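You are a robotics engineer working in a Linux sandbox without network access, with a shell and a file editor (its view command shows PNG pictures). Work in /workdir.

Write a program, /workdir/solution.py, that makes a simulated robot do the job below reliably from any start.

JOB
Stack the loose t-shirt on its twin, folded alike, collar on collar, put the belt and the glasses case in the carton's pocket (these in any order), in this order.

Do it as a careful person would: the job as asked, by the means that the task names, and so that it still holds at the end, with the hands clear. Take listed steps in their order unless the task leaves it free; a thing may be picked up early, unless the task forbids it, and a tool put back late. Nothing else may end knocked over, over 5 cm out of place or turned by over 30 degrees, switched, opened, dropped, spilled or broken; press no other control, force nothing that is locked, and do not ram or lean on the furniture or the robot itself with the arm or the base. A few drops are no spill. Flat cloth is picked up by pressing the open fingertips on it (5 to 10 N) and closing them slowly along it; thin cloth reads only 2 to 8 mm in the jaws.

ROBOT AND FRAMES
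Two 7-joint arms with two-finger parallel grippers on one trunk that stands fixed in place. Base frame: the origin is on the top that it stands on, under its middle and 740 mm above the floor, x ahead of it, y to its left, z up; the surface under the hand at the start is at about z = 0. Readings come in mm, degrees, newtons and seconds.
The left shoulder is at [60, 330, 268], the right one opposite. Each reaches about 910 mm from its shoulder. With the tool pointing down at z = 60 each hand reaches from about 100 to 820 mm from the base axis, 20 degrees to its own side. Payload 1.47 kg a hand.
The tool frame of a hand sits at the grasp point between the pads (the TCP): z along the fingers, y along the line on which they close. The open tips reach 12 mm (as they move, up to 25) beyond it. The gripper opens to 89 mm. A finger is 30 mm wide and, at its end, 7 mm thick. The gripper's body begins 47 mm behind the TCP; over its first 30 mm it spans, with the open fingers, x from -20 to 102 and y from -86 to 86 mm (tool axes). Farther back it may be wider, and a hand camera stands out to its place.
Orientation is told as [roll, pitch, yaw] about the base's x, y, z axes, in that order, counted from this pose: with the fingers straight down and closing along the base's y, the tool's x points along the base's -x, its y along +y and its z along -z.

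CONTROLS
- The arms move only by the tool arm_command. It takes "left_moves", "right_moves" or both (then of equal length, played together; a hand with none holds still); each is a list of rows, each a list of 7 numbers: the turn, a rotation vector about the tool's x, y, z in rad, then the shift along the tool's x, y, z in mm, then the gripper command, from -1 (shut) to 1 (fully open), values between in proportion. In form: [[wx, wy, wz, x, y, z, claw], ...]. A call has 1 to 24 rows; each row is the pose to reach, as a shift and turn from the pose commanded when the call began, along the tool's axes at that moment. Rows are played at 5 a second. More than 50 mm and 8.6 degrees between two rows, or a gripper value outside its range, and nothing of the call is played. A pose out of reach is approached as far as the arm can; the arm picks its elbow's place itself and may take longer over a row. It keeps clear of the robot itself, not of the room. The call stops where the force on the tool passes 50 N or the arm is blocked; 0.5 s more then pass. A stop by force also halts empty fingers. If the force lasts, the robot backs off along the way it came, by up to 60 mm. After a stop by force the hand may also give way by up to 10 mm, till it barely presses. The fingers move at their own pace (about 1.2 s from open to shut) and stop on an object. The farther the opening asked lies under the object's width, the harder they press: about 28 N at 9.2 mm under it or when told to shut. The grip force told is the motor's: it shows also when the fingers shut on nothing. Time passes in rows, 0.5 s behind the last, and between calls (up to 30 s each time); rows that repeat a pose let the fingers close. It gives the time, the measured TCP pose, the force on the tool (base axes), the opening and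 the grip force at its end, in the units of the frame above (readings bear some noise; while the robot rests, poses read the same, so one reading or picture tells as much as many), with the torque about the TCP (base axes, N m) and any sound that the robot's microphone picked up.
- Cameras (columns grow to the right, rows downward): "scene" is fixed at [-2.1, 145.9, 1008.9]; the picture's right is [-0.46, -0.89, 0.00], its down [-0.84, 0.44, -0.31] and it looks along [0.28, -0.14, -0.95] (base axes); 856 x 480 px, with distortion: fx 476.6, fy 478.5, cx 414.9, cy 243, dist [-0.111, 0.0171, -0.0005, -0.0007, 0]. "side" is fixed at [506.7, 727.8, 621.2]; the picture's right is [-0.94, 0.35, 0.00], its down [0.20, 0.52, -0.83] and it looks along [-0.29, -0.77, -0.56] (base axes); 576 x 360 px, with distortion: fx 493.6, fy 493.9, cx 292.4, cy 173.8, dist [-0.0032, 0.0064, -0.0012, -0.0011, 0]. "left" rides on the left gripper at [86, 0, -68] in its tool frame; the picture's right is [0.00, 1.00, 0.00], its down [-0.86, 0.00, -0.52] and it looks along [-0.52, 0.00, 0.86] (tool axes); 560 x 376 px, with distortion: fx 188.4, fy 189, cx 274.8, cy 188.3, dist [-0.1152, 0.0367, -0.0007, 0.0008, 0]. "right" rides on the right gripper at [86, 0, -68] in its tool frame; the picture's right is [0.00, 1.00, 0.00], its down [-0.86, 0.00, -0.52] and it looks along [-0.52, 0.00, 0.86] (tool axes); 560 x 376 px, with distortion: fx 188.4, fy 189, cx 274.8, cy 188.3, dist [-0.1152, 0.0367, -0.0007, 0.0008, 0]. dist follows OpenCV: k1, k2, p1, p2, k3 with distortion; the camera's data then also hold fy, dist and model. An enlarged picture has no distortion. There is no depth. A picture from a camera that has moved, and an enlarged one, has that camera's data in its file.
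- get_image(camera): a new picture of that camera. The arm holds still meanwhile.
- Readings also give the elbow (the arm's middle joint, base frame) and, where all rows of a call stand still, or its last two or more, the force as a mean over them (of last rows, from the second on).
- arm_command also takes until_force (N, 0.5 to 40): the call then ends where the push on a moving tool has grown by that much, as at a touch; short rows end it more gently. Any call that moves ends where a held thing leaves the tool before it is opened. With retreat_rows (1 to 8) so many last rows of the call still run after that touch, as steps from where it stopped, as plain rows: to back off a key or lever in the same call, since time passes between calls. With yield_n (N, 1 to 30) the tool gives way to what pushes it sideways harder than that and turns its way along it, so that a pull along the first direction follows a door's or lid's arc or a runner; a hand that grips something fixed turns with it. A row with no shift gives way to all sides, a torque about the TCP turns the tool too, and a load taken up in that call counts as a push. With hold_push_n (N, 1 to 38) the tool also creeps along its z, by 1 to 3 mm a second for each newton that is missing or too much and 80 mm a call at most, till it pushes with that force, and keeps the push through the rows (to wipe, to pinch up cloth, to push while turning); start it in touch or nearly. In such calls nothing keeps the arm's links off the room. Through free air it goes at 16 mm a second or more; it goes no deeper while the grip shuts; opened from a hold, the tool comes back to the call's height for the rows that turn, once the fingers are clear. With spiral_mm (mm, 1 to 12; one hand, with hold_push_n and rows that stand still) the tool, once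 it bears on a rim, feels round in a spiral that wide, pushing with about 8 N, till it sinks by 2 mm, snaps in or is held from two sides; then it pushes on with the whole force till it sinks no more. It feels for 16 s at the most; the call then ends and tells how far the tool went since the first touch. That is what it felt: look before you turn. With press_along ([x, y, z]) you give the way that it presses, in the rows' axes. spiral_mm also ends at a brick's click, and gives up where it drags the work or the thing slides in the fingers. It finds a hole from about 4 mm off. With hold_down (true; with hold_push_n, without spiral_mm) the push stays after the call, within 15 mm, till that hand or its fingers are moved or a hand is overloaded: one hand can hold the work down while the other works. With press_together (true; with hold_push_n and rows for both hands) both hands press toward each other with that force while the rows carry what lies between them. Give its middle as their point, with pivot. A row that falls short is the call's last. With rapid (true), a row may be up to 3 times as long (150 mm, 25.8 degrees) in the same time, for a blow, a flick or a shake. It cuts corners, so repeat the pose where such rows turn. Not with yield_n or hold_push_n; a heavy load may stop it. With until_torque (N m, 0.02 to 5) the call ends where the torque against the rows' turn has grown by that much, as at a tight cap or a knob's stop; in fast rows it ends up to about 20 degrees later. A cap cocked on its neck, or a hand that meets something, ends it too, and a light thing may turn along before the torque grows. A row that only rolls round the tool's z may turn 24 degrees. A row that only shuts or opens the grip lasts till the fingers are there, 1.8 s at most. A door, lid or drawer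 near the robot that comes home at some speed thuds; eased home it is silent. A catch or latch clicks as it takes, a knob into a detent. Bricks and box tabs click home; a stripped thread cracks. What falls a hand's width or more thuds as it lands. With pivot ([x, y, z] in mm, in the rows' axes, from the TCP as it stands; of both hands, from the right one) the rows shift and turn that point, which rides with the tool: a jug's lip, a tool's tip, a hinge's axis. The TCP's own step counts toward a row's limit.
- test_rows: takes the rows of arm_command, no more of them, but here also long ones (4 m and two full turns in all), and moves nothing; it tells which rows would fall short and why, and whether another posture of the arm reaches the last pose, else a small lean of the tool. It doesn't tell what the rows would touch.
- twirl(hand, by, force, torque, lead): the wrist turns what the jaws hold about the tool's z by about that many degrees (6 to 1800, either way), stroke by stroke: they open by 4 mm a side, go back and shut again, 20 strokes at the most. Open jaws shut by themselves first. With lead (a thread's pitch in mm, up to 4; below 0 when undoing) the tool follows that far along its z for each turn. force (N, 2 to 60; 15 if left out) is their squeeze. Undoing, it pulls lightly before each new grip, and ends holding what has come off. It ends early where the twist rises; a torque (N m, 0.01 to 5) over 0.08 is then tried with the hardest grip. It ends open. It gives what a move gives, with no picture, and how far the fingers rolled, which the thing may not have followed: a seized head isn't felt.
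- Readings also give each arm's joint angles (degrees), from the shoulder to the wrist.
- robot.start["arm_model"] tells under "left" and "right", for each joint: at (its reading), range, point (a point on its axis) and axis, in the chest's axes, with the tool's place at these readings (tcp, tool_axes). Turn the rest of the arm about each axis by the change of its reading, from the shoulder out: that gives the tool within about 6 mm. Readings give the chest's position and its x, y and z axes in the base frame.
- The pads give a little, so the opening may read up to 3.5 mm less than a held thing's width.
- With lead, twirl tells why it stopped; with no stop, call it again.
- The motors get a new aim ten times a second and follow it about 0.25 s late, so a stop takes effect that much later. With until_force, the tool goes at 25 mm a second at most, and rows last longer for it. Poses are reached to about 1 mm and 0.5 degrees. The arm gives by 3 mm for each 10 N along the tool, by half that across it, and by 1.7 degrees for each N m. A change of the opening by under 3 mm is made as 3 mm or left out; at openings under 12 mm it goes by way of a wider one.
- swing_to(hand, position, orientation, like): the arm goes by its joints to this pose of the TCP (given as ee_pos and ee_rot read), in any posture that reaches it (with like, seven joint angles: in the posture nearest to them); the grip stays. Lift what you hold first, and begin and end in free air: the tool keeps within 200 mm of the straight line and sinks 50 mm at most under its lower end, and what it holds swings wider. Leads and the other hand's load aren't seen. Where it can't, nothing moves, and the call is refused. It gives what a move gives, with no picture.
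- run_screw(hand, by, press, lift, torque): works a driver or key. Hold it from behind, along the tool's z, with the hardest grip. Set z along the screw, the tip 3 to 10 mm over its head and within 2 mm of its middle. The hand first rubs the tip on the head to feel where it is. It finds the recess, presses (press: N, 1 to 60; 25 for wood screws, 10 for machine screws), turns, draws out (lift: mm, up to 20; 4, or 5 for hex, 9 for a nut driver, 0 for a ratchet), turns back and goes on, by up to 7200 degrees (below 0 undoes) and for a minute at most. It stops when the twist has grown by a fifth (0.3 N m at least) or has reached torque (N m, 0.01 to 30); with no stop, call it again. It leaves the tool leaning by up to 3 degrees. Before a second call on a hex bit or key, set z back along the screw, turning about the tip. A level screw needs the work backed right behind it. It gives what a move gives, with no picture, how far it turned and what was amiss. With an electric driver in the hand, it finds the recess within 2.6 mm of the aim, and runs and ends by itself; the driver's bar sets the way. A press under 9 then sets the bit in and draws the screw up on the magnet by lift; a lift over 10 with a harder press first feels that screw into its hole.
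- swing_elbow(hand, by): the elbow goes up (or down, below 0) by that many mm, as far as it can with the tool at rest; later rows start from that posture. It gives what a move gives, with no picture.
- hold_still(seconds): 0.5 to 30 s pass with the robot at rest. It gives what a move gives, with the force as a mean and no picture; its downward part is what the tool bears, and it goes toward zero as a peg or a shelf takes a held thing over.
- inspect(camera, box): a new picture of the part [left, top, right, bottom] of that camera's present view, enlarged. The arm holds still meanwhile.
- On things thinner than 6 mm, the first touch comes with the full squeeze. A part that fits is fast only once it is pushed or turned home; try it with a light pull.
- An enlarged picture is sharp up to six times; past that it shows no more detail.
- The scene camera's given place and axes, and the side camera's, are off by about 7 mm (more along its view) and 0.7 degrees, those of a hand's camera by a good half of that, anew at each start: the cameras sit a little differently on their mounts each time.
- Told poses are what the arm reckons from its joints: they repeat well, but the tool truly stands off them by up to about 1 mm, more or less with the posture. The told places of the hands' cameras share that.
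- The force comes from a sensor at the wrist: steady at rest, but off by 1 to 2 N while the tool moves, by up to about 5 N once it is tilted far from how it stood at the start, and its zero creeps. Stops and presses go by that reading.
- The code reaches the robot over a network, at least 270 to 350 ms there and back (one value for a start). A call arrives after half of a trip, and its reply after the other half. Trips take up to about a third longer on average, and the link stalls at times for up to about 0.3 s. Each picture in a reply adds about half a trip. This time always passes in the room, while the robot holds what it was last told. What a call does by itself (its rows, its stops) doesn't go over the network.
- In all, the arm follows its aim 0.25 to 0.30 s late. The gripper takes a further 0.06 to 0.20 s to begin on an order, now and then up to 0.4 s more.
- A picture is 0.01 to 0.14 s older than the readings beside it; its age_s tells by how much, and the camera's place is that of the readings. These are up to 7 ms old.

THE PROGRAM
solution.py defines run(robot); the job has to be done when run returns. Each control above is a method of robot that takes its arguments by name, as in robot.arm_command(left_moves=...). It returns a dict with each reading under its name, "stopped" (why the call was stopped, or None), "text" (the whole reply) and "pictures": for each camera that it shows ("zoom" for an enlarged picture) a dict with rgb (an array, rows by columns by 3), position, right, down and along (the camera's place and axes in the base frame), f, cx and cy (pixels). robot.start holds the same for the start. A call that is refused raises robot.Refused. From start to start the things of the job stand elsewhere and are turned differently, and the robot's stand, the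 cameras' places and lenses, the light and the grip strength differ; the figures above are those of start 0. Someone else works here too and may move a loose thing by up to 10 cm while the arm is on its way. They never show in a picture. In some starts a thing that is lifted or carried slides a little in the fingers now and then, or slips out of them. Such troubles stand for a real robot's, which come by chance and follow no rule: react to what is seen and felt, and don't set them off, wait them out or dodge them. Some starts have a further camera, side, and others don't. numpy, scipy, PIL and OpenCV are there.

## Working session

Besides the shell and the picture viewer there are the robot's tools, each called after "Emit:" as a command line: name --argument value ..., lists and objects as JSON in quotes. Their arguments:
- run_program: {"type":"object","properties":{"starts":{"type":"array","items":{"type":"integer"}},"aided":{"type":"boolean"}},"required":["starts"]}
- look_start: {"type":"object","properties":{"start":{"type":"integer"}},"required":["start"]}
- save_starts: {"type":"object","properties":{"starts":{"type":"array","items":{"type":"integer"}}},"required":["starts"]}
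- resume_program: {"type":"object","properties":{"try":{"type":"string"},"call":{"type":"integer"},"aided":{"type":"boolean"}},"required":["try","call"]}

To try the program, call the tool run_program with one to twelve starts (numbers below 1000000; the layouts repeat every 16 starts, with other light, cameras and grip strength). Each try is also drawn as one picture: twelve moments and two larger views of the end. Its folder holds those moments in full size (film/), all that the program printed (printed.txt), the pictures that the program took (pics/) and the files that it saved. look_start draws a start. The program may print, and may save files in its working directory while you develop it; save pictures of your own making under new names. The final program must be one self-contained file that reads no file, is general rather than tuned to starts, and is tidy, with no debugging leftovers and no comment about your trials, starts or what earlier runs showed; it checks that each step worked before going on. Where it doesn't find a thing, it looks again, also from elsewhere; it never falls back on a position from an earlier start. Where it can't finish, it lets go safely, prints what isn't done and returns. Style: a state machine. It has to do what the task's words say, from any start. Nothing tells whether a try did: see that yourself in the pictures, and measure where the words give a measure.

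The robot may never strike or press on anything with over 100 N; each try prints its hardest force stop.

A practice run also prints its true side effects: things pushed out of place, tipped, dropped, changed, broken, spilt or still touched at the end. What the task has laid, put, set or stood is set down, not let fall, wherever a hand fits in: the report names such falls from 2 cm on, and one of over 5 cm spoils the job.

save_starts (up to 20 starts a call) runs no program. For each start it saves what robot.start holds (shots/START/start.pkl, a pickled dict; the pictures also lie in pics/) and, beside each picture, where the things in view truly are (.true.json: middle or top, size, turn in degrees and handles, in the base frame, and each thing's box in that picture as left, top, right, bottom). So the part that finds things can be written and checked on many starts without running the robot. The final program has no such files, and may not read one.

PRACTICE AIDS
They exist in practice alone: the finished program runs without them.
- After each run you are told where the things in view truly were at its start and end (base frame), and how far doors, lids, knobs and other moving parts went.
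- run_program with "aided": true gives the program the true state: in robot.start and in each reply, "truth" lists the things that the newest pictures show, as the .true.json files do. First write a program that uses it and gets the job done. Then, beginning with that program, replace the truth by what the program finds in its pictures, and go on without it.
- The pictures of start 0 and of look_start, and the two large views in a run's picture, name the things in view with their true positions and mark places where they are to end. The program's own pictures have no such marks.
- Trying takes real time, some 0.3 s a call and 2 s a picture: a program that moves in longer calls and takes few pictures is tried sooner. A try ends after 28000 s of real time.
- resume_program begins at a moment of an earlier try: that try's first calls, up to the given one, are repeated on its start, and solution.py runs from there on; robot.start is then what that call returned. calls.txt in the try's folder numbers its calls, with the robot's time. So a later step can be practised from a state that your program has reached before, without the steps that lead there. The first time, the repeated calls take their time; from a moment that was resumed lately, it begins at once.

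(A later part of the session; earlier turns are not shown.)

```bash
cd /workdir && cat dev/job.py
```

```text
CARTON = np.array([281.0, 324.0])
RIM = 45.0
POCKET_INSET = 43.0
HALF_BODY = 159.0
POSTS = [(np.array([0.0, 0.0]), 45), (np.array([60.0, 330.0]), 55)]
PARK = {"left": (380, 440, 300), "right": (380, -470, 300)}
LOOKOUTS = [(500, 330), (450, -100), (450, 620), (330, 100)]
TUNE = dict(margin=8, op=34, back=20, sleeve=92, near=85, far=89, tension=0, run=42, hlen=96, hmargin=15, hop=40,
            cop=54, cmargin=8, cpush=12, pat=8)


class Case:
    """Too wide for the fingers to follow into the pocket: held high near one end, it lands on the other end."""
    name, find = "glasses case", staticmethod(find_case)
    length, width, height = 125, 50, 36
    grip, off_middle, dip, release = 16.5, 35, 12, 38
    slot, pocket_yaw = 58, 180

    @staticmethod
    def holds(seen):
        return [(seen.angle + turn, end * tilt) for turn in (0, 180) for end in (1, -1) for tilt in (12, 20, 28)]


class Belt:
    """Held across its middle, with the fingers in line with the pocket."""
    name, find = "belt", staticmethod(find_belt)
    length, width, height = 55, 55, 25
    grip, off_middle, dip, release = 5, 0, 0, 8
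    slot, pocket_yaw = -70, 90

    @staticmethod
    def holds(seen):
        return [(yaw, tilt) for yaw in range(0, 360, 30) for tilt in (0, 9, 18)]


class Eye:
    """The left hand's camera."""

    def __init__(self, arms):
        self.arms = arms
        self.lens = arms.robot.start["pictures"]["left"]
        self.white = table_colour(self.lens["rgb"])
        self.bias = np.zeros(3)

    @staticmethod
    def pose(spot, yaw=180, lean=15, height=480):
        lean = lean * heading(yaw + 180)
        turn = rotation(yaw, lean)
        return dict(tip=at(spot, height) - turn @ CAMERA_AT + TIP * turn[:, 2], yaw=yaw, lean=lean)

    def go(self, spot, **pose):
        self.arms.rise(HANDS, 150)
        paths = {"left": [dict(self.pose(spot, **pose), opening=88)]}
        if norm(self.arms.tip("right") - PARK["right"]) > 20:
            paths["right"] = [dict(tip=PARK["right"], yaw=180, lean=(0, 0))]
        self.arms.move(paths)

    def plan(self, camera, middle, half, z):
        shift = at(Frame((0, 0), self.arms.state["left"][3]).point(*self.bias[:2]), self.bias[2])
        return Plan(dict(camera, position=camera["position"] - shift), self.white, middle, half, z)

    def wide(self):
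        return self.arms.robot.get_image(camera="left")["pictures"]["left"]

    def close(self, middle, half, z):
        place, turn = self.arms.measured("left")
        right, down, along = CAMERA_AXES @ turn.T
        camera = dict(self.lens, position=place + turn @ CAMERA_AT, right=right, down=down, along=along)
        pixels = project(camera, [at(middle + np.multiply(half, (a, b)), z) for a in (-1, 0, 1) for b in (-1, 0, 1)])
        size = self.lens["rgb"].shape[1::-1]
        box = [int(v) for v in np.clip([pixels.min(0), pixels.max(0)], 0, size).ravel()]
        return self.plan(self.arms.robot.inspect(camera="left", box=box)["pictures"]["zoom"], middle, half, z)


class Shirt(Frame):
    """The loose shirt as it lies, seen from the middle of its far edge."""

    def __init__(self, plan, outline, angle):
        ahead = outline @ heading(angle)
        end = Box(outline[ahead > ahead.max() - 200], angle)
        ahead = outline @ end.ahead
        end = Box(outline[ahead > ahead.max() - 200], angle)
        super().__init__(end.point(end.size[0] / 2 - 2, 0), end.angle)
        self.outline, self.width = outline, end.size[1]
        self.length = -self.local(outline)[:, 0].min() - 2
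        self.area = area(outline)
        self.print_up = (plan.sail & plan.within(outline)).sum() > 150

    def edge(self, back, side):
        """How far the cloth reaches to that side, so far behind the far edge."""
        local = self.local(self.outline)
        return (side * local[np.abs(local[:, 0] + back) < 12, 1]).max()

    def lies(self, length, width):
        return length[0] < self.length < length[1] and width[0] < self.width < width[1]

    def hem_corners(self):
        angle = 0
        for _ in range(3):
            left, right = (self.outline[np.argmax(self.outline @ heading(angle + turn))] for turn in (45, -45))
            angle = bearing(left - right) - 90
        return left, right

    def shows_hem(self):
        left, right = self.hem_corners()
        local = Frame((left + right) / 2, bearing(left - right) - 90).local(self.outline)
        edge = local[(local[:, 0] > -60) & (np.abs(local[:, 1]) < 110), 0]
        return 265 < norm(left - right) < 350 and len(edge) > 150 and np.abs(edge).max() < 30 and self.area > 60000


class Job:
    """The state machine: each state does a step, checks it and returns the next state."""

    def __init__(self, robot):
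        self.robot = robot
        self.arms = Arms(robot)
        self.eye = Eye(self.arms)
        self.stacked, self.stowed = False, {}
        self.carton = self.twin = self.home = self.shirt = self.plan = None
        self.shirt_at, self.shirt_angle, self.stage = None, 0, "heap"

    # Finding things

    def search(self, find, z, spots=LOOKOUTS, **pose):
        for spot in spots:
            self.eye.go(spot, **pose)
            found = find(self.eye.plan(self.eye.wide(), (370, 150), (350, 700), z))
            if found is not None:
                return found
        raise Trouble("found nothing from any lookout")

    def see_carton(self, **pose):
        """Looks at the carton closely, and for it if it is not where it was."""
        for _ in range(2):
            self.eye.go(self.carton.origin, **pose)
            self.plan = self.eye.close(self.carton.origin, (215, 235), RIM)
            carton = find_carton(self.plan)
            if carton is not None:
                self.carton = carton
                return carton
            self.carton = self.search(find_carton, RIM)
        raise Trouble("the carton is not seen whole")

    def loose_cloth(self, plan):
        for outline in plan.outlines(plan.shirt, 8000):
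            if self.carton.gap(outline).max() > 0:
                return outline

    def survey(self):
        self.arms.swing("right", PARK["right"], 180)
        self.arms.swing("left", **self.eye.pose(LOOKOUTS[0]))
        self.eye.white = table_colour(self.eye.wide()["rgb"])
        self.carton = self.search(find_carton, RIM)
        return self.calibrate

    def calibrate(self):
        """Two looks with the hand turned half round show the camera's error, and cancel it."""
        self.eye.bias[:] = 0
        first, second = self.see_carton(yaw=270), self.see_carton(yaw=90)
        error = Frame((0, 0), 90).local(second.origin - first.origin) / 2
        scale = (first.size + second.size).sum() / (2 * CARTON.sum())
        if norm(error) > 25:
            raise Trouble("the carton moved between two looks")
        self.eye.bias[:] = [*error, (scale - 1) * (480 - RIM)]
        self.home = self.see_carton().origin
        twins = [o for o in self.plan.outlines(self.plan.shirt, 25000) if self.carton.gap(o).max() < 0]
        if not twins:
            raise Trouble("no folded shirt in the carton")
        twin = Box(self.home + (twins[0] - self.home) * (480 - 20) / (480 - RIM))
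        self.twin = self.carton.local(twin.origin), twin.size
        self.sail = self.carton.local(self.plan.xy[self.plan.sail & self.plan.within(twins[0])].mean(0))
        return self.find_room

    def find_room(self):
        """Finds the shirt and the free lane between the carton and whatever stands to its right."""
        heap = self.search(self.loose_cloth, 15, [(450, self.carton.origin[1] - 400), *LOOKOUTS])
        self.shirt_at = heap.mean(0)
        high = self.carton.outline[:, 1].min()
        self.eye.go((480, high - 270), lean=25)
        picture = self.eye.wide()
        self.arms.wall = find_wall(self.eye.plan(picture, (730, high - 270), (120, 250), 0))
        plan = self.eye.plan(picture, (420, high - 340), (230, 320), 25)
        others = plan.outlines(plan.coloured & (Box(heap).gap(plan.xy) > 20), 1000, join=5, trim=7)
        low = max([high - 600] + [o[:, 1].max() for o in others if o[:, 1].max() < heap[:, 1].min()])
        self.lane = np.clip(0, low + min(265, (high - low) / 2), high - min(265, (high - low) / 2))
        self.side = 1 if self.lane < -50 else -1
        self.line = min(high - 125, 0) if self.side > 0 else max(low + 150, min(15, high - 270))
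        LOG("room", self.arms.wall, low, high, self.lane, self.side, self.line, "bias", self.eye.bias, self.twin[0], self.twin[1])
        return self.read_shirt

    def read_shirt(self):
        """Looks how the shirt lies, and picks the step that comes next."""
        for _ in range(2):
            self.eye.go((min(self.shirt_at[0], 480), self.shirt_at[1]))
            self.plan = self.eye.close(self.shirt_at, (290, 320), 4)
            outline = self.loose_cloth(self.plan)
            if outline is not None and self.plan.whole(outline):
                break
            outline = self.search(self.loose_cloth, 4)
            self.shirt_at = outline.mean(0)
        self.shirt = shirt = Shirt(self.plan, outline, self.shirt_angle)
        self.shirt_at = Box(outline).origin
        LOG("shirt", self.stage, shirt.origin, shirt.angle, "L", shirt.length, "W", shirt.width, "A", shirt.area, shirt.print_up, shirt.shows_hem(),
            [[int(shirt.edge(b, s)) for s in (1, -1)] for b in (20, shirt.length / 2, shirt.length - 50)])
        for h in HANDS:
            self.arms.straighten(h)
        if not shirt.print_up and shirt.lies((400, 465), (292, 345)):
            return self.fold_first_side
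        if not shirt.print_up and shirt.lies((400, 465), (228, 292)):
            return self.fold_second_side
        if not shirt.print_up and shirt.lies((400, 465), (145, 228)):
            return self.fold_in_half
        if self.stage == "packet" and shirt.print_up and shirt.lies((175, 260), (145, 228)):
            return self.fetch_carton
        return self.flatten if shirt.shows_hem() else self.spread

    # Laying the shirt out

    def tip_of(self, angle):
        """A place just inside the corner of the cloth that reaches farthest that way."""
        corner = self.shirt.outline[np.argmax(self.shirt.outline @ heading(angle))]
        cloth = self.plan.xy[self.plan.within(self.shirt.outline)]
        return cloth[np.linalg.norm(cloth - corner, axis=1) < 30].mean(0)

    def spread(self):
        """Lifts the heap by the two ends farthest apart, its cuffs, and draws it out toward the robot."""
        arms = self.arms
        angle = max(range(20, 161, 2), key=lambda a: np.ptp(self.shirt.outline @ heading(a)))
        left, right = self.tip_of(angle - 19), self.tip_of(angle + 199)
        LOG("cuffs", angle, left, right)
        grip = {"left": arms.grip_pose("left", left, 45), "right": arms.grip_pose("right", right, 0)}
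        arms.move({"left": [dict(tip=(380, left[1] + 180, 230), yaw=grip["left"][0], lean=(0, 0))],
                   "right": [dict(tip=at(right - 50, 200), yaw=grip["right"][0], lean=(0, 0))]})
        self.stage, self.shirt_angle = "heap", 0
        arms.pinch({"right": (right, *grip["right"], None)}, 36)
        arms.carry({"right": [dict(tip=at(right - (20, 90), 25), lean=(0, 0))]})
        arms.pinch({"left": (left, *grip["left"], None)}, 36)

        def pair(x, half, z):
            return {h: dict(tip=(x, self.lane + SIDE[h] * half, z), yaw=90 * SIDE[h], lean=(0, 0)) for h in HANDS}

        lifted = {"left": at(left, 100), "right": at(right - (40, 100), 100)}
        arms.carry({h: [dict(tip=lifted[h]), pair(520, 190, 270)[h], pair(560, 208, 340)[h]] for h in HANDS})
        half = 208
        while half < 250 and arms.force("right")[1] - arms.force("left")[1] < 1.2:
            half += 8
            arms.carry({h: [pair(560, half, 340)[h]] for h in HANDS})
        way = [(635, 320), (635, 265), (505, 145), (395, 55), (305, 15)]
        arms.carry({h: [pair(x, half - 3, z)[h] for x, z in way] for h in HANDS})
        arms.let_go(HANDS, 30, 150)
        self.shirt_at = np.array([420, self.lane])
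        return self.read_shirt

    def flatten(self):
        """Hangs the shirt from its hem corners and lays it face down, collar first."""
        arms = self.arms
        left, right = self.shirt.hem_corners()
        hem = Frame((left + right) / 2, bearing(left - right) - 90)
        half = norm(left - right) / 2 - 19
        place = {h: hem.point(-12, SIDE[h] * half) for h in HANDS}
        grip = {h: arms.grip_pose(h, place[h], hem.angle) for h in HANDS}
        arms.move({h: [dict(tip=at(place[h] - (40, 0), 170), yaw=grip[h][0], lean=(0, 0))] for h in HANDS})
        self.stage = "heap"
        arms.pinch({h: (place[h], *grip[h], None) for h in HANDS}, 30)
        angle = np.clip(-self.lane / 10, -20, 20)
        bed = Frame((605, self.lane + 4.4 * angle), angle)

        def over(h, ahead, z):
            return dict(tip=at(bed.point(ahead, SIDE[h] * half), z), yaw=grip[h][0] + angle - hem.angle)

        arms.carry({h: [dict(tip=at(place[h] - (60, 0), 130), lean=(0, 0)), over(h, -230, 380), over(h, -280, 465)]
                    for h in HANDS})
        arms.carry({h: [over(h, -470, 455)] * 9 for h in HANDS})
        way = [(-380, 390), (-200, 205), (-95, 95), (-35, 28), (-18, 10)]
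        arms.carry({h: [over(h, ahead, z) for ahead, z in way] for h in HANDS})
        arms.let_go(HANDS)
        self.shirt_at, self.shirt_angle = bed.point(-200, 0), angle
        return self.read_shirt

    # Folding

    def arch(self, ends, z, pose, skip=0, step=25):
        """Carries both hands over arches. ends: hand -> (from, to, height)."""
        paths = {}
        for h, (start, end, height) in ends.items():
            parts = np.linspace(0, 1, 9)[1 + skip:]
            places = [start + (end - start) * (1 - np.cos(np.pi * p)) / 2 for p in parts]
            paths[h] = [dict(tip=at(xy, height * np.sin(np.pi * p) + 5 + (z - 5) * p), **pose(h, p, xy))
                        for p, xy in zip(parts, places)]
        self.arms.carry(paths, step)

    def fold_side(self, body, side, crease, bed=None):
        """Folds one side over by its sleeve and its hem; with bed, draws the shirt there first."""
        arms, shirt = self.arms, self.shirt
        near, far = HANDS[::-1] if self.side > 0 else HANDS
        op = TUNE["op"]
        back = {far: TUNE["back"], near: shirt.length - TUNE["sleeve"]}
        crease = dict(zip((near, far), crease))
        middle = side * shirt.local(body.origin)[1]
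        edge = {h: shirt.edge(back[h], side) - middle - 2 for h in HANDS}
        place = {h: body.point(-back[h], side * min(edge[h] + TUNE["margin"] - op / 2, 200)) for h in HANDS}
        grip = {h: arms.grip_pose(h, place[h], body.angle + 90) for h in HANDS}
        arms.move({h: [dict(tip=at(place[h] - (20, 0), 170), yaw=grip[h][0], lean=(0, 0))] for h in HANDS})
        self.stage = "flat"
        arms.pinch({h: (place[h], *grip[h], -side * body.left) for h in HANDS}, op)
< truncated lines 308-314 >
... bed.angle)
        taut = {far: TUNE["tension"] / 2, near: -TUNE["tension"] / 2}
        ends = {h: (body.point(*held[h]), body.point(held[h][0] + taut[h], side * (2 * crease[h] + 20) - held[h][1]),
                    0.8 * (abs(held[h][1]) - crease[h])) for h in HANDS}
        self.arch(ends, 12, lambda h, p, xy: dict(lean=(0, 0)), skip=3 if bed else 0)
        self.shirt_at, self.shirt_angle = body.point(-215, 0), body.angle
        arms.slide_off(-side * body.left, 26, TUNE["run"], 0)
        return self.read_shirt

    def fold_first_side(self):
        bed = Frame((min(620, self.arms.wall - 70), self.line), 0)
        return self.fold_side(self.shirt, self.side, (TUNE["near"], TUNE["far"]), bed)

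    def fold_second_side(self):
        shirt, side = self.shirt, -self.side
        middle = shirt.edge(120, side) - HALF_BODY
        folded = [shirt.edge(back, -side) + middle for back in (shirt.length - 92, shirt.length / 2, 20)]
        LOG("first fold at", np.array(folded), "centre", shirt.point(0, side * middle))
        more = np.clip(TUNE["near"] + 2 - folded[1], -10, 10) / 2
        return self.fold_side(Frame(shirt.point(0, side * middle), shirt.angle), side, (TUNE["near"] + more, TUNE["far"] + 6 + more))

    def abreast(self, h, xy, angle):
        """The yaw that turns the hand's camera away from the other hand."""
        azimuth = self.arms.azimuth(h, xy)
        return azimuth + SIDE[h] * min((SIDE[h] * (angle - azimuth) - 180) % 360 + 90, 338)

    def pinch_end(self, end, margin, opening, push, top):
        """Pinches with both hands, side by side, just behind the edge on which the frame end stands."""
        angle = wrap(end.angle, 180)
        place = {h: Frame(end.point(-margin - opening / 2, 0), angle).point(0, 63 * SIDE[h]) for h in HANDS}
        yaw = {h: self.abreast(h, place[h], angle) for h in HANDS}
        self.arms.move({h: [dict(tip=at(place[h] + (0, 60 * SIDE[h]), 150), yaw=yaw[h], lean=(0, 0), opening=opening)]
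                        for h in HANDS})
        self.arms.pinch({h: (place[h], yaw[h], np.zeros(2), -end.ahead) for h in HANDS}, opening, push, top)

    def part_hands(self, back):
        self.arms.move({h: [dict(tip=self.arms.tip(h) + at(back + (0, 60 * SIDE[h]), 100), lean=(0, 0))] for h in HANDS})

    def end_of(self, shirt, far):
        back = 35 if far else shirt.length - 60
        middle = (shirt.edge(back, 1) - shirt.edge(back, -1)) / 2
        return Frame(shirt.point(0 if far else -shirt.length, middle), shirt.angle + (0 if far else 180))

    def fold_in_half(self):
        """Carries the shoulders over to the hem."""
        arms, shirt = self.arms, self.shirt
        hem, collar = self.end_of(shirt, True), self.end_of(shirt, False)
        self.stage = "strip"
        self.pinch_end(collar, TUNE["hmargin"], TUNE["hop"], 8, 5)
        way = heading(bearing(hem.origin - collar.origin))
        shift = way * (shirt.length - TUNE["hlen"])
        self.arch({h: (arms.tip(h)[:2], arms.tip(h)[:2] + shift, 140) for h in HANDS}, 24,
                  lambda h, p, xy: dict(yaw=self.abreast(h, xy, shirt.angle), lean=-way * 25 * p), step=35)
        self.stage, self.shirt_at, self.hem = "packet", hem.point(-110, 0), hem
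        arms.slide_off(way, 28, 35, 2)
        self.part_hands(-way * 80)
        return self.read_shirt

    # Stacking

    def pocket(self):
        return Frame(self.carton.point(0, POCKET_INSET - CARTON[1] / 2), self.carton.angle)

    def twin_frame(self):
        return Frame(self.carton.point(*self.twin[0]), self.carton.angle)

    def slide_carton(self, goal):
        """Slides the carton by the outer wall of its pocket."""
        arms = self.arms
        wall, shift = self.carton.point(0, 2 - CARTON[1] / 2), goal - self.carton.origin
        arms.move({"left": [dict(tip=at(wall, 150), yaw=self.carton.angle + 180, lean=(0, 0), opening=30)]})
        if arms.feel_down("left", 20) > 26:
            raise Trouble("the fingers did not get round the carton's wall")
        arms.go("left", opening=0)
        arms.go("left", at(wall + shift, 20), step=20)
        self.carton.origin = goal
        arms.let_go(["left"], 24, 130)
        self.see_carton()

    def fetch_carton(self):
        """Draws the carton nearer if the right hand could not reach the pile."""
        self.see_carton()
        room = self.carton.outline[:, 1].min() - self.shirt.outline[:, 1].max() - 18
        excess = min(self.twin_frame().origin[1] - 270, room)
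        if excess > 35:
            self.slide_carton(self.carton.origin - (0, excess))
            return self.read_shirt
        return self.stack

    def stack(self):
        """Takes all layers at the shoulders, and lays the packet on its twin, fold first."""
        arms, twin = self.arms, self.twin_frame()
        end = self.end_of(self.shirt, True)
        beyond = max(self.hem.local(end.origin)[0] + 4, 0)
        LOG("beyond hem", self.hem.local(end.origin))
        end = Frame(end.point(-min(beyond, 12), 0), end.angle)
        self.pinch_end(end, TUNE["cmargin"], TUNE["cop"], TUNE["cpush"], 10)
        held = {h: arms.tip(h)[:2] for h in HANDS}
        arms.carry({h: [dict(tip=at(held[h] - end.ahead * back, z), lean=(0, 0))
                        for back, z in ((25, 80), (80, 170), (100, 270))] for h in HANDS}, 35)

        def over(h, ahead, z, lean=0):
            return dict(tip=at(twin.point(ahead, 63 * SIDE[h]), z), yaw=twin.angle - 90 * SIDE[h],
                        lean=-lean * twin.ahead)

        arms.carry({h: [over(h, -140, 270)] * 7 for h in HANDS}, 35)
        last = self.twin[1][0] / 2 - 5 - TUNE["cmargin"] - TUNE["cop"] - min(beyond, 12)
        way = [(-140, 235, 0), (-85, 185, 0), (last - 40, 80, 15), (last, 46, 25)]
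        arms.carry({h: [over(h, *point) for point in way] for h in HANDS}, 30)
        self.stage = "stacked"
        arms.slide_off(twin.ahead, 40, 40, 3)
        self.part_hands(-twin.ahead * 60)
        return self.check_stack

    def check_stack(self):
        self.see_carton()
        plan, twin = self.plan, self.twin_frame()
        outline = plan.outlines(plan.shirt, 20000)[0]
        local = twin.local(outline)
        over = np.array([local.max(0), -local.min(0)]) - self.twin[1] / 2
        sail = plan.xy[plan.sail & plan.within(outline)]
        LOG("stack over", over, "sail", self.carton.local(sail.mean(0)) - self.sail if len(sail) else None, len(sail), area(outline) / np.prod(np.ptp(local, axis=0)))
        if self.stage == "stacked":
            return self.pat
        AFTER(self)
        self.stacked = True
        return self.return_carton

    def pat(self):
        """Pats the pile flat, from the collar to the fold."""
        arms, twin = self.arms, self.twin_frame()
        self.stage = "patted"
        arms.go("left", at(twin.point(55, 0), 110), yaw=twin.angle + 180, lean=(0, 0))
        for ahead in (55, 20, -15, -50, -82):
            arms.go("left", at(twin.point(ahead, 0), 80))
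            arms.go("left", at(twin.point(ahead, 0), 45))
            arms.feel_down("left", 10, TUNE["pat"])
            arms.rise(["left"], 80)
        return self.check_stack

    def return_carton(self):
        if norm(self.carton.origin - self.home) > 15:
            self.slide_carton(self.home)
            return self.return_carton
        return self.find_thing

    # Filling the pocket

    def find_thing(self):
        self.arms.inner = 118
        self.kind = next(kind for kind in (Case, Belt) if kind not in self.stowed)
        y = self.carton.origin[1]
        spots = [(350, y - 60), (330, y - 260), (330, y + 120), (480, y - 100), (450, y - 450)]
        self.thing = self.search(self.kind.find, 0.6 * self.kind.height, spots, lean=0)
        return self.approach

    def holding(self, middle, yaw, height, dip=0):
        """The hand's pose that puts the thing there, so high above the table."""
        end = np.sign(self.tilt)
        return dict(tip=at(middle - end * self.kind.off_middle * heading(yaw), self.kind.grip + height), yaw=yaw,
                    lean=(self.tilt - end * dip) * heading(yaw))

    def awkwardness(self, hold):
        """How badly a hold suits: for its lean, its turn and what stands round the thing."""
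        yaw, tilt = hold
        hand = Frame(self.thing.origin - np.sign(tilt) * self.kind.off_middle * heading(yaw), yaw)
        body = np.array([hand.point(a - 1.5 * tilt, b) for a in (-20, 20) for b in (-86, 0, 86)]
                        + [hand.point(-102 - 1.5 * tilt, b) for b in (-22, 22)])
        fingers = np.array([hand.point(a, b) for a in (-15, 15) for b in (-52, 52)])
        room = min(*(np.linalg.norm(body - post, axis=1).min() - radius for post, radius in POSTS),
                   self.carton.gap(fingers).min() + 10, 25)
        lean = self.arms.lean("left", at(hand.origin, 10), yaw, tilt * hand.ahead)
        turn = abs(wrap(yaw - self.arms.azimuth("left", hand.origin) - 180))
        return abs(tilt) / 2 + turn / 15 - room + 20 * norm(lean - tilt * hand.ahead)

    def slot(self):
        """The middle of the longer free stretch of the pocket."""
        for other, place in self.stowed.items():
            end = -1 if place > 0 else 1
            return (place + end * other.length / 2 + end * (CARTON[0] / 2 - 5)) / 2
        return self.kind.slot

    def way_to_pocket(self, yaw):
        """Round the arm's base and along the pocket, as low as the rim and the pile allow."""
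        arms, pocket = self.arms, self.pocket()
        base, slot = arms.shoulder["left"][:2], pocket.point(self.slot(), 0)
        gate = pocket.point(-CARTON[0] / 2 - 30, 0)
        yaws = arms.unwound("left", self.thing.origin, yaw), arms.unwound("left", slot, pocket.angle + self.kind.pocket_yaw)
        ends = [(norm(p - base), bearing(p - base), turn) for p, turn in zip((self.thing.origin, gate), yaws)]
        way = [(base + radius * heading(azimuth), turn) for radius, azimuth, turn in np.linspace(*ends, 6)]
        pile = Box([self.twin_frame().point(*(self.twin[1] / 2 * (a, b))) for a in (-1, 1) for b in (-1, 1)])
        near_pile = any(pile.gap(p) < self.kind.length / 2 + 20 for p, _ in way[:-1])
        return [self.holding(p, turn, 90 if near_pile else 60) for p, turn in way] + [self.holding(slot, yaws[1], 60)]

    def approach(self):
        """Finds a hold that the arm can keep all the way, and goes over the thing."""
        arms, xy = self.arms, self.thing.origin
        arms.swing("left", (340, 320, 280), 180)
        outward = heading(arms.azimuth("left", xy))
        for yaw, self.tilt in sorted(self.kind.holds(self.thing), key=self.awkwardness)[:8]:
            hover = [self.holding(arms.shoulder["left"][:2] + 260 * outward, yaw, 170),
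                     dict(self.holding(xy, yaw, 100), opening=88)]
            LOG("try", yaw, self.tilt, self.awkwardness((yaw, self.tilt)))
            if arms.can({"left": hover + [self.holding(xy - 10 * outward, yaw, 0)] * 4 + self.way_to_pocket(yaw)}):
                arms.move({"left": hover})
                return self.grasp
        raise Trouble("the %s is out of reach" % self.kind.name)

    def grasp(self):
        arms, kind = self.arms, self.kind
        seen = kind.find(self.eye.close(self.thing.origin, (130, 130), 0.85 * kind.height))
        if seen is None or norm(seen.origin - self.thing.origin) > 20:
            return self.find_thing
        LOG("hover", seen.origin, seen.angle, seen.size, seen.origin - self.thing.origin)
        self.thing, yaw = seen, arms.state["left"][3]
        if kind is Case:
            yaw += wrap(seen.angle - yaw, 180)
        arms.move({"left": [dict(self.holding(seen.origin, yaw, 40), opening=kind.width + 24)]})
        if arms.feel_down("left", kind.grip) > kind.grip + 5:
            raise Trouble("the fingers met something on the way down")
        arms.go("left", opening=0)
        self.check_grip()
        return self.stow

    def check_grip(self):
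        if not 0.6 * self.kind.width < self.arms.opening("left") < self.kind.width + 9:
            raise Trouble("the %s is not in the fingers" % self.kind.name)

    def stow(self):
        arms, kind = self.arms, self.kind
        way = self.way_to_pocket(arms.state["left"][3])
        for leg in way[:1], way[1:-1], way[-1:]:
            arms.move({"left": leg}, 25)
            self.check_grip()
        arms.move({"left": [self.holding(self.pocket().point(self.slot(), 0), way[-1]["yaw"], 60, kind.dip)]})
        z = arms.feel_down("left", kind.release - 2, 4)
        LOG("set down at", z - kind.release)
        if kind.release + 5 < z < kind.release + 25:
            z = arms.feel_down("left", kind.release, 10)
            LOG("then at", z - kind.release)
        if z > kind.release + 18:
            arms.move({"left": way[::-1]}, 25)
            raise Trouble("the %s does not go into the pocket" % kind.name)
        arms.let_go(["left"], arms.opening("left") + 7, 150)
        return self.check_pocket

    def check_pocket(self):
        self.see_carton()
        self.stowed = {}
        for kind in (Case, Belt):
            seen = kind.find(self.plan)
            if seen is not None:
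                along, across = self.pocket().local(seen.origin)
                LOG(kind.name, along, across, seen.size, seen.angle)
                if abs(along) < (CARTON[0] - kind.length) / 2 + 5 and abs(across) < 22:
                    self.stowed[kind] = along
        return self.finish if len(self.stowed) == 2 else self.find_thing

    def finish(self):
        self.clear_hands()

    # Trouble

    def clear_hands(self):
        """Sets down whatever is held, lets go and takes both hands out of the way."""
        arms = self.arms
        for h in HANDS:
            if arms.state[h][6] < 1:
                with suppress(Trouble, self.robot.Refused):
                    if arms.opening(h) > 0.9:
                        arms.feel_down(h, 8)
                    arms.let_go([h], min(arms.opening(h) + 8, 88) if arms.opening(h) > 20 else 36, 60)
        for h in HANDS + HANDS[:1]:
            with suppress(Trouble, self.robot.Refused):
                arms.rise([h], 170)
                if norm(arms.tip(h) - PARK[h]) > 20:
                    arms.swing(h, PARK[h], 180)

    def recover(self):
        self.clear_hands()
        if self.twin is None:
            return self.survey
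        if self.stacked:
            return self.check_pocket
        return self.check_stack if self.stage in ("stacked", "patted") else self.read_shirt

    def run(self):
        state, troubles = self.survey, 0
        for _ in range(60):
            LOG("==", state.__name__)
            try:
                state = state()
            except (Trouble, self.robot.Refused) as trouble:
                print("%s: %s" % (state.__name__, trouble))
                LOG("TROUBLE", trouble)
                troubles += 1
                state = self.recover() if troubles < 4 else None
            if state is None:
                break
```

```bash
cd /workdir && sed -n 300,318p dev/job.py && cat dev/see.py && cat dev/dbg2.py dev/var.py dev/build.sh
```

```text
        crease = dict(zip((near, far), crease))
        middle = side * shirt.local(body.origin)[1]
        edge = {h: shirt.edge(back[h], side) - middle - 2 for h in HANDS}
        place = {h: body.point(-back[h], side * min(edge[h] + TUNE["margin"] - op / 2, 200)) for h in HANDS}
        grip = {h: arms.grip_pose(h, place[h], body.angle + 90) for h in HANDS}
        arms.move({h: [dict(tip=at(place[h] - (20, 0), 170), yaw=grip[h][0], lean=(0, 0))] for h in HANDS})
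        self.stage = "flat"
        arms.pinch({h: (place[h], *grip[h], -side * body.left) for h in HANDS}, op)
        held = {h: body.local(arms.tip(h)) for h in HANDS}
        if bed:
            drawn = {h: bed.point(*held[h]) - side * bed.left * 22 for h in HANDS}
            arms.carry({h: [dict(tip=at(arms.tip(h), 25), lean=(0, 0)),
                            dict(tip=at((arms.tip(h)[:2] + drawn[h]) / 2, 60)),
                            dict(tip=at(drawn[h], 60), yaw=grip[h][0] + bed.angle - body.angle)] for h in HANDS}, 20)
            body = Frame(bed.point(0, -side * 14), bed.angle)
        taut = {far: TUNE["tension"] / 2, near: -TUNE["tension"] / 2}
        ends = {h: (body.point(*held[h]), body.point(held[h][0] + taut[h], side * (2 * crease[h] + 20) - held[h][1]),
                    0.8 * (abs(held[h][1]) - crease[h])) for h in HANDS}
        self.arch(ends, 12, lambda h, p, xy: dict(lean=(0, 0)), skip=3 if bed else 0)


class Frame:
    """A place and a heading on the table; local coordinates are (ahead, to the left)."""

    def __init__(self, origin, angle):
        self.origin, self.angle = np.array(origin[:2], float), float(angle)
        self.ahead, self.left = heading(angle), heading(angle + 90)

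    def point(self, ahead, left):
        return self.origin + ahead * self.ahead + left * self.left

    def local(self, points):
        return (np.asarray(points)[..., :2] - self.origin) @ np.stack([self.ahead, self.left], -1)


class Box(Frame):
    """The smallest rectangle round some points, headed as near to the given angle as it can be."""

    def __init__(self, points, angle=0):
        tilt = cv2.minAreaRect(np.asarray(points, np.float32))[2]
        super().__init__((0, 0), angle + wrap(tilt - angle, 90))
        local = self.local(points)
        self.origin = self.point(*(local.min(0) + local.max(0)) / 2)
        self.size = np.ptp(local, axis=0)
        self.outline = points

    def gap(self, points):
        """How far points lie outside of the rectangle; below 0 inside."""
        over = np.abs(self.local(points)) - self.size / 2
        return np.linalg.norm(np.maximum(over, 0), axis=-1) + np.minimum(over.max(-1), 0)


def area(outline):
    return cv2.contourArea(outline.astype(np.float32))


def disc(size):
    return cv2.getStructuringElement(cv2.MORPH_ELLIPSE, (size, size))


def table_colour(rgb):
    rgb = cv2.GaussianBlur(rgb.astype(np.float32), (0, 0), 1).reshape(-1, 3)
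    pale = rgb[(np.ptp(rgb, axis=1) < 0.3 * rgb.max(1)) & (rgb.max(1) < 250)]
    return np.median(pale[pale.sum(1) >= np.median(pale.sum(1))], axis=0)


class Plan:
    """A picture redrawn as the level plane at height z seen from above, a pixel to the millimetre."""

    def __init__(self, camera, white, middle, half, z):
        rows, columns = (np.arange(-h, h + 1) + int(m) for m, h in zip(middle, half))
        self.xy = np.stack(np.meshgrid(rows, columns, indexing="ij"), -1).astype(float)
        points = np.insert(self.xy.reshape(-1, 2), 2, z, axis=1)
        pixels = project(camera, points).astype(np.float32).reshape(self.xy.shape)
        self.seen = ((pixels > 1) & (pixels < np.array(camera["rgb"].shape[1::-1]) - 2)).all(-1)
        rgb = cv2.remap(camera["rgb"], pixels, None, cv2.INTER_LINEAR).astype(np.float32)
        r, g, b = np.moveaxis(cv2.GaussianBlur(rgb, (0, 0), 1) / white, -1, 0)
        self.light = (r + g + b) / 3
        red, yellow = (r - g) / (r + g + 0.02), (g - b) / (g + b + 0.02)
        self.shirt = (yellow > 0.3) & (red > 0) & (red < 0.3)
        self.card = (red > 0.06) & (red < 0.2) & (yellow > 0.8 * red) & (yellow < 0.3)
        self.sail = (red > 0.32) & (self.light > 0.25)
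        self.teal = (red < -0.15) & (yellow < 0.01) & (yellow > 0.35 * red)
        self.leather = (red > 0.06) & (red < 0.25) & (yellow > 0.1 * red) & (yellow < 0.75 * red)
        self.coloured = (np.hypot(red, yellow) > 0.06) & (self.light > 0.15)

    def outlines(self, mask, least, join=1, trim=3):
        """Outlines of the mask's patches, largest first, with gaps joined and narrow spurs trimmed."""
        mask = cv2.morphologyEx(mask.astype(np.uint8), cv2.MORPH_CLOSE, disc(join))
        cv2.drawContours(mask, cv2.findContours(mask, cv2.RETR_EXTERNAL, cv2.CHAIN_APPROX_NONE)[0], -1, 1, -1)
        mask = cv2.morphologyEx(mask, cv2.MORPH_OPEN, disc(trim))
        found = [self.xy[c[:, 0, 1], c[:, 0, 0]]
                 for c in cv2.findContours(mask, cv2.RETR_EXTERNAL, cv2.CHAIN_APPROX_NONE)[0]]
        return sorted((c for c in found if area(c) > least), key=area, reverse=True)

    def pixels(self, points):
        index = np.round(points - self.xy[0, 0]).astype(int)
        return tuple(np.clip(index, 0, np.array(self.seen.shape) - 1).T)

    def whole(self, outline):
        inner = cv2.erode(self.seen.astype(np.uint8), disc(9), borderValue=0)
        return bool(inner[self.pixels(outline)].all())

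    def within(self, outline):
        corners = np.round(outline - self.xy[0, 0]).astype(np.int32)[:, ::-1]
        return cv2.fillPoly(np.zeros(self.seen.shape, np.uint8), [corners], 1) > 0


def find_carton(plan):
    """Cloth may hang over the carton, and small things may stand against it."""
    for outline in plan.outlines(plan.card | plan.shirt, 60000, join=5, trim=61):
        card = plan.card & (cv2.dilate(plan.within(outline).astype(np.uint8), disc(5)) > 0)
        parts = plan.outlines(card, 1500, trim=9)
        if parts:
            box = Box(np.vstack(parts))
            if np.abs(box.size - CARTON).max() < 30 and plan.whole(box.outline):
                return box


def find_wall(plan):
    """The wall behind the table meets it in a dark line."""
    light = np.percentile(plan.light, 70, axis=1).astype(np.float32)[:, None]
    dip = cv2.morphologyEx(light, cv2.MORPH_BLACKHAT, np.ones((61, 1), np.uint8))
    return plan.xy[np.argmax(dip), 0, 0] - 10 if dip.max() > 0.04 else plan.xy[-1, 0, 0]


def find_case(plan):
    for outline in plan.outlines(plan.teal, 2500, join=7, trim=9):
        box = Box(outline)
        if box.size[1] > box.size[0]:
            box = Box(outline, box.angle + 90)
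        if 100 < box.size[0] < 170 and 30 < box.size[1] < 85:
            return box


def find_belt(plan):
    for outline in plan.outlines(plan.leather, 1200, join=13, trim=21):
        box = Box(outline)
        if box.size.min() > 38 and box.size.max() < 90:
            return box

import time, pickle, os, sys
def LOG(*a):
    with open('log.txt','a') as f: print(*[np.round(x,1).tolist() if isinstance(x,(np.ndarray,np.floating,float)) else x for x in a],file=f)
def startno(): return int(os.getcwd().split('start')[-1].split('_')[0])
class Spy:
    def __init__(s,robot):
        s.r=robot; s.start=robot.start; s.Refused=robot.Refused; s.n=0; s.last=robot.start; s.tag=''; s.job=None
    def __getattr__(s,name):
        def call(**kw):
            t0=time.time(); r=getattr(s.r,name)(**kw); s.n+=1
            if name in('get_image','inspect'):
                p=dict(next(iter(r['pictures'].values()))); p['truth']=r.get('truth'); p['cam']=kw['camera']; p['white']=s.job.eye.white; p['bias']=s.job.eye.bias.copy(); p['yaw']=s.job.arms.state['left'][3]
                fr=sys._getframe(); names=[]
                while fr: names.append(fr.f_code.co_name); fr=fr.f_back
                st=names[names.index('run')-1]
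                f='p%03d_%s'%(s.n,s.tag or st); s.tag=''; pickle.dump(p,open(f+'.pkl','wb'))
                want=[np.array(t[k]).astype(int).tolist() for t in r.get('truth') or [] if 'neck' in t and st in('read_shirt','check_stack') for k in('own_corners','neck','corners','top_z')]
                want+=[(t['name'][:4],t['centre'],t['yaw'],t['tilt']) for t in r.get('truth') or [] if t['name'] in ('belt','glasses case') and st in('find_thing','grasp','stow','check_pocket')]
                LOG(s.n,'pic',f,str(want).replace(', ',',').replace('.0',''))
            elif name=='test_rows': LOG(s.n,name,r['text'][:300])
            else:
                s.last=r
                hs=[h for h in HANDS if h+'_moves' in kw or kw.get('hand')==h]
                extra=[l[:200] for l in r['text'].split('\n') if not l.startswith(('left_','right_','chest','time')) and 'joints allow' not in l]
                LOG(s.n,'push' if 'hold_push_n' in kw else name[:5],'t=%.0f'%r['time_s'],*[f"{h[0]}{np.round(r[h+'_ee_pos']).astype(int).tolist()} F{np.round(r[h+'_contact_force']).astype(int).tolist()} o{r[h+'_opening']} j{np.round(r[h+'_joint angles']).astype(int).tolist()}".replace(', ',',') for h in hs],*extra)
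            return r
        return call
def SNAP(job,h,tag):
    if tag in SNAPS: job.robot.tag=tag; job.robot.inspect(camera=h,box=[150,130,410,330])
def side_view(job,tag):
    c=job.twin_frame().origin
    job.eye.go(c+(20,-260),yaw=90,lean=-15,height=230); job.robot.tag=tag; job.eye.close(c,(150,130),40)
def AFTER(job): side_view(job,'side1')
SNAPS='g'
def run(robot):
    try:
        TUNE.update(VARIANT(startno())); LOG(TUNE)
        spy=Spy(robot); spy.job=J=Job(spy)
        if TUNE.get('things'):
            def skip(): J.stacked=True; return J.find_thing
            J.read_shirt=skip
        J.run()
    except Exception as e:
        import traceback; LOG(traceback.format_exc()); print('EXC',repr(e))
STARTS=[188,189,190,191,177,184,187,176,179,183,181,186]
def VARIANT(n):
    v=STARTS.index(n) if n in STARTS else 0
    flap=[{},dict(back=60),dict(back=60,tension=8),dict(back=40,run=30,far=85)][v%4]
    rest=[{},dict(hlen=86),dict(hlen=96,cop=62,cpush=16)][v%3]
    return dict(flap,**rest)
cd /workdir; cat dev/core.py dev/see.py dev/job.py dev/dbg2.py dev/var.py > solution.py; python3 -m pyflakes solution.py 2>/dev/null || python3 -c "import solution"
```

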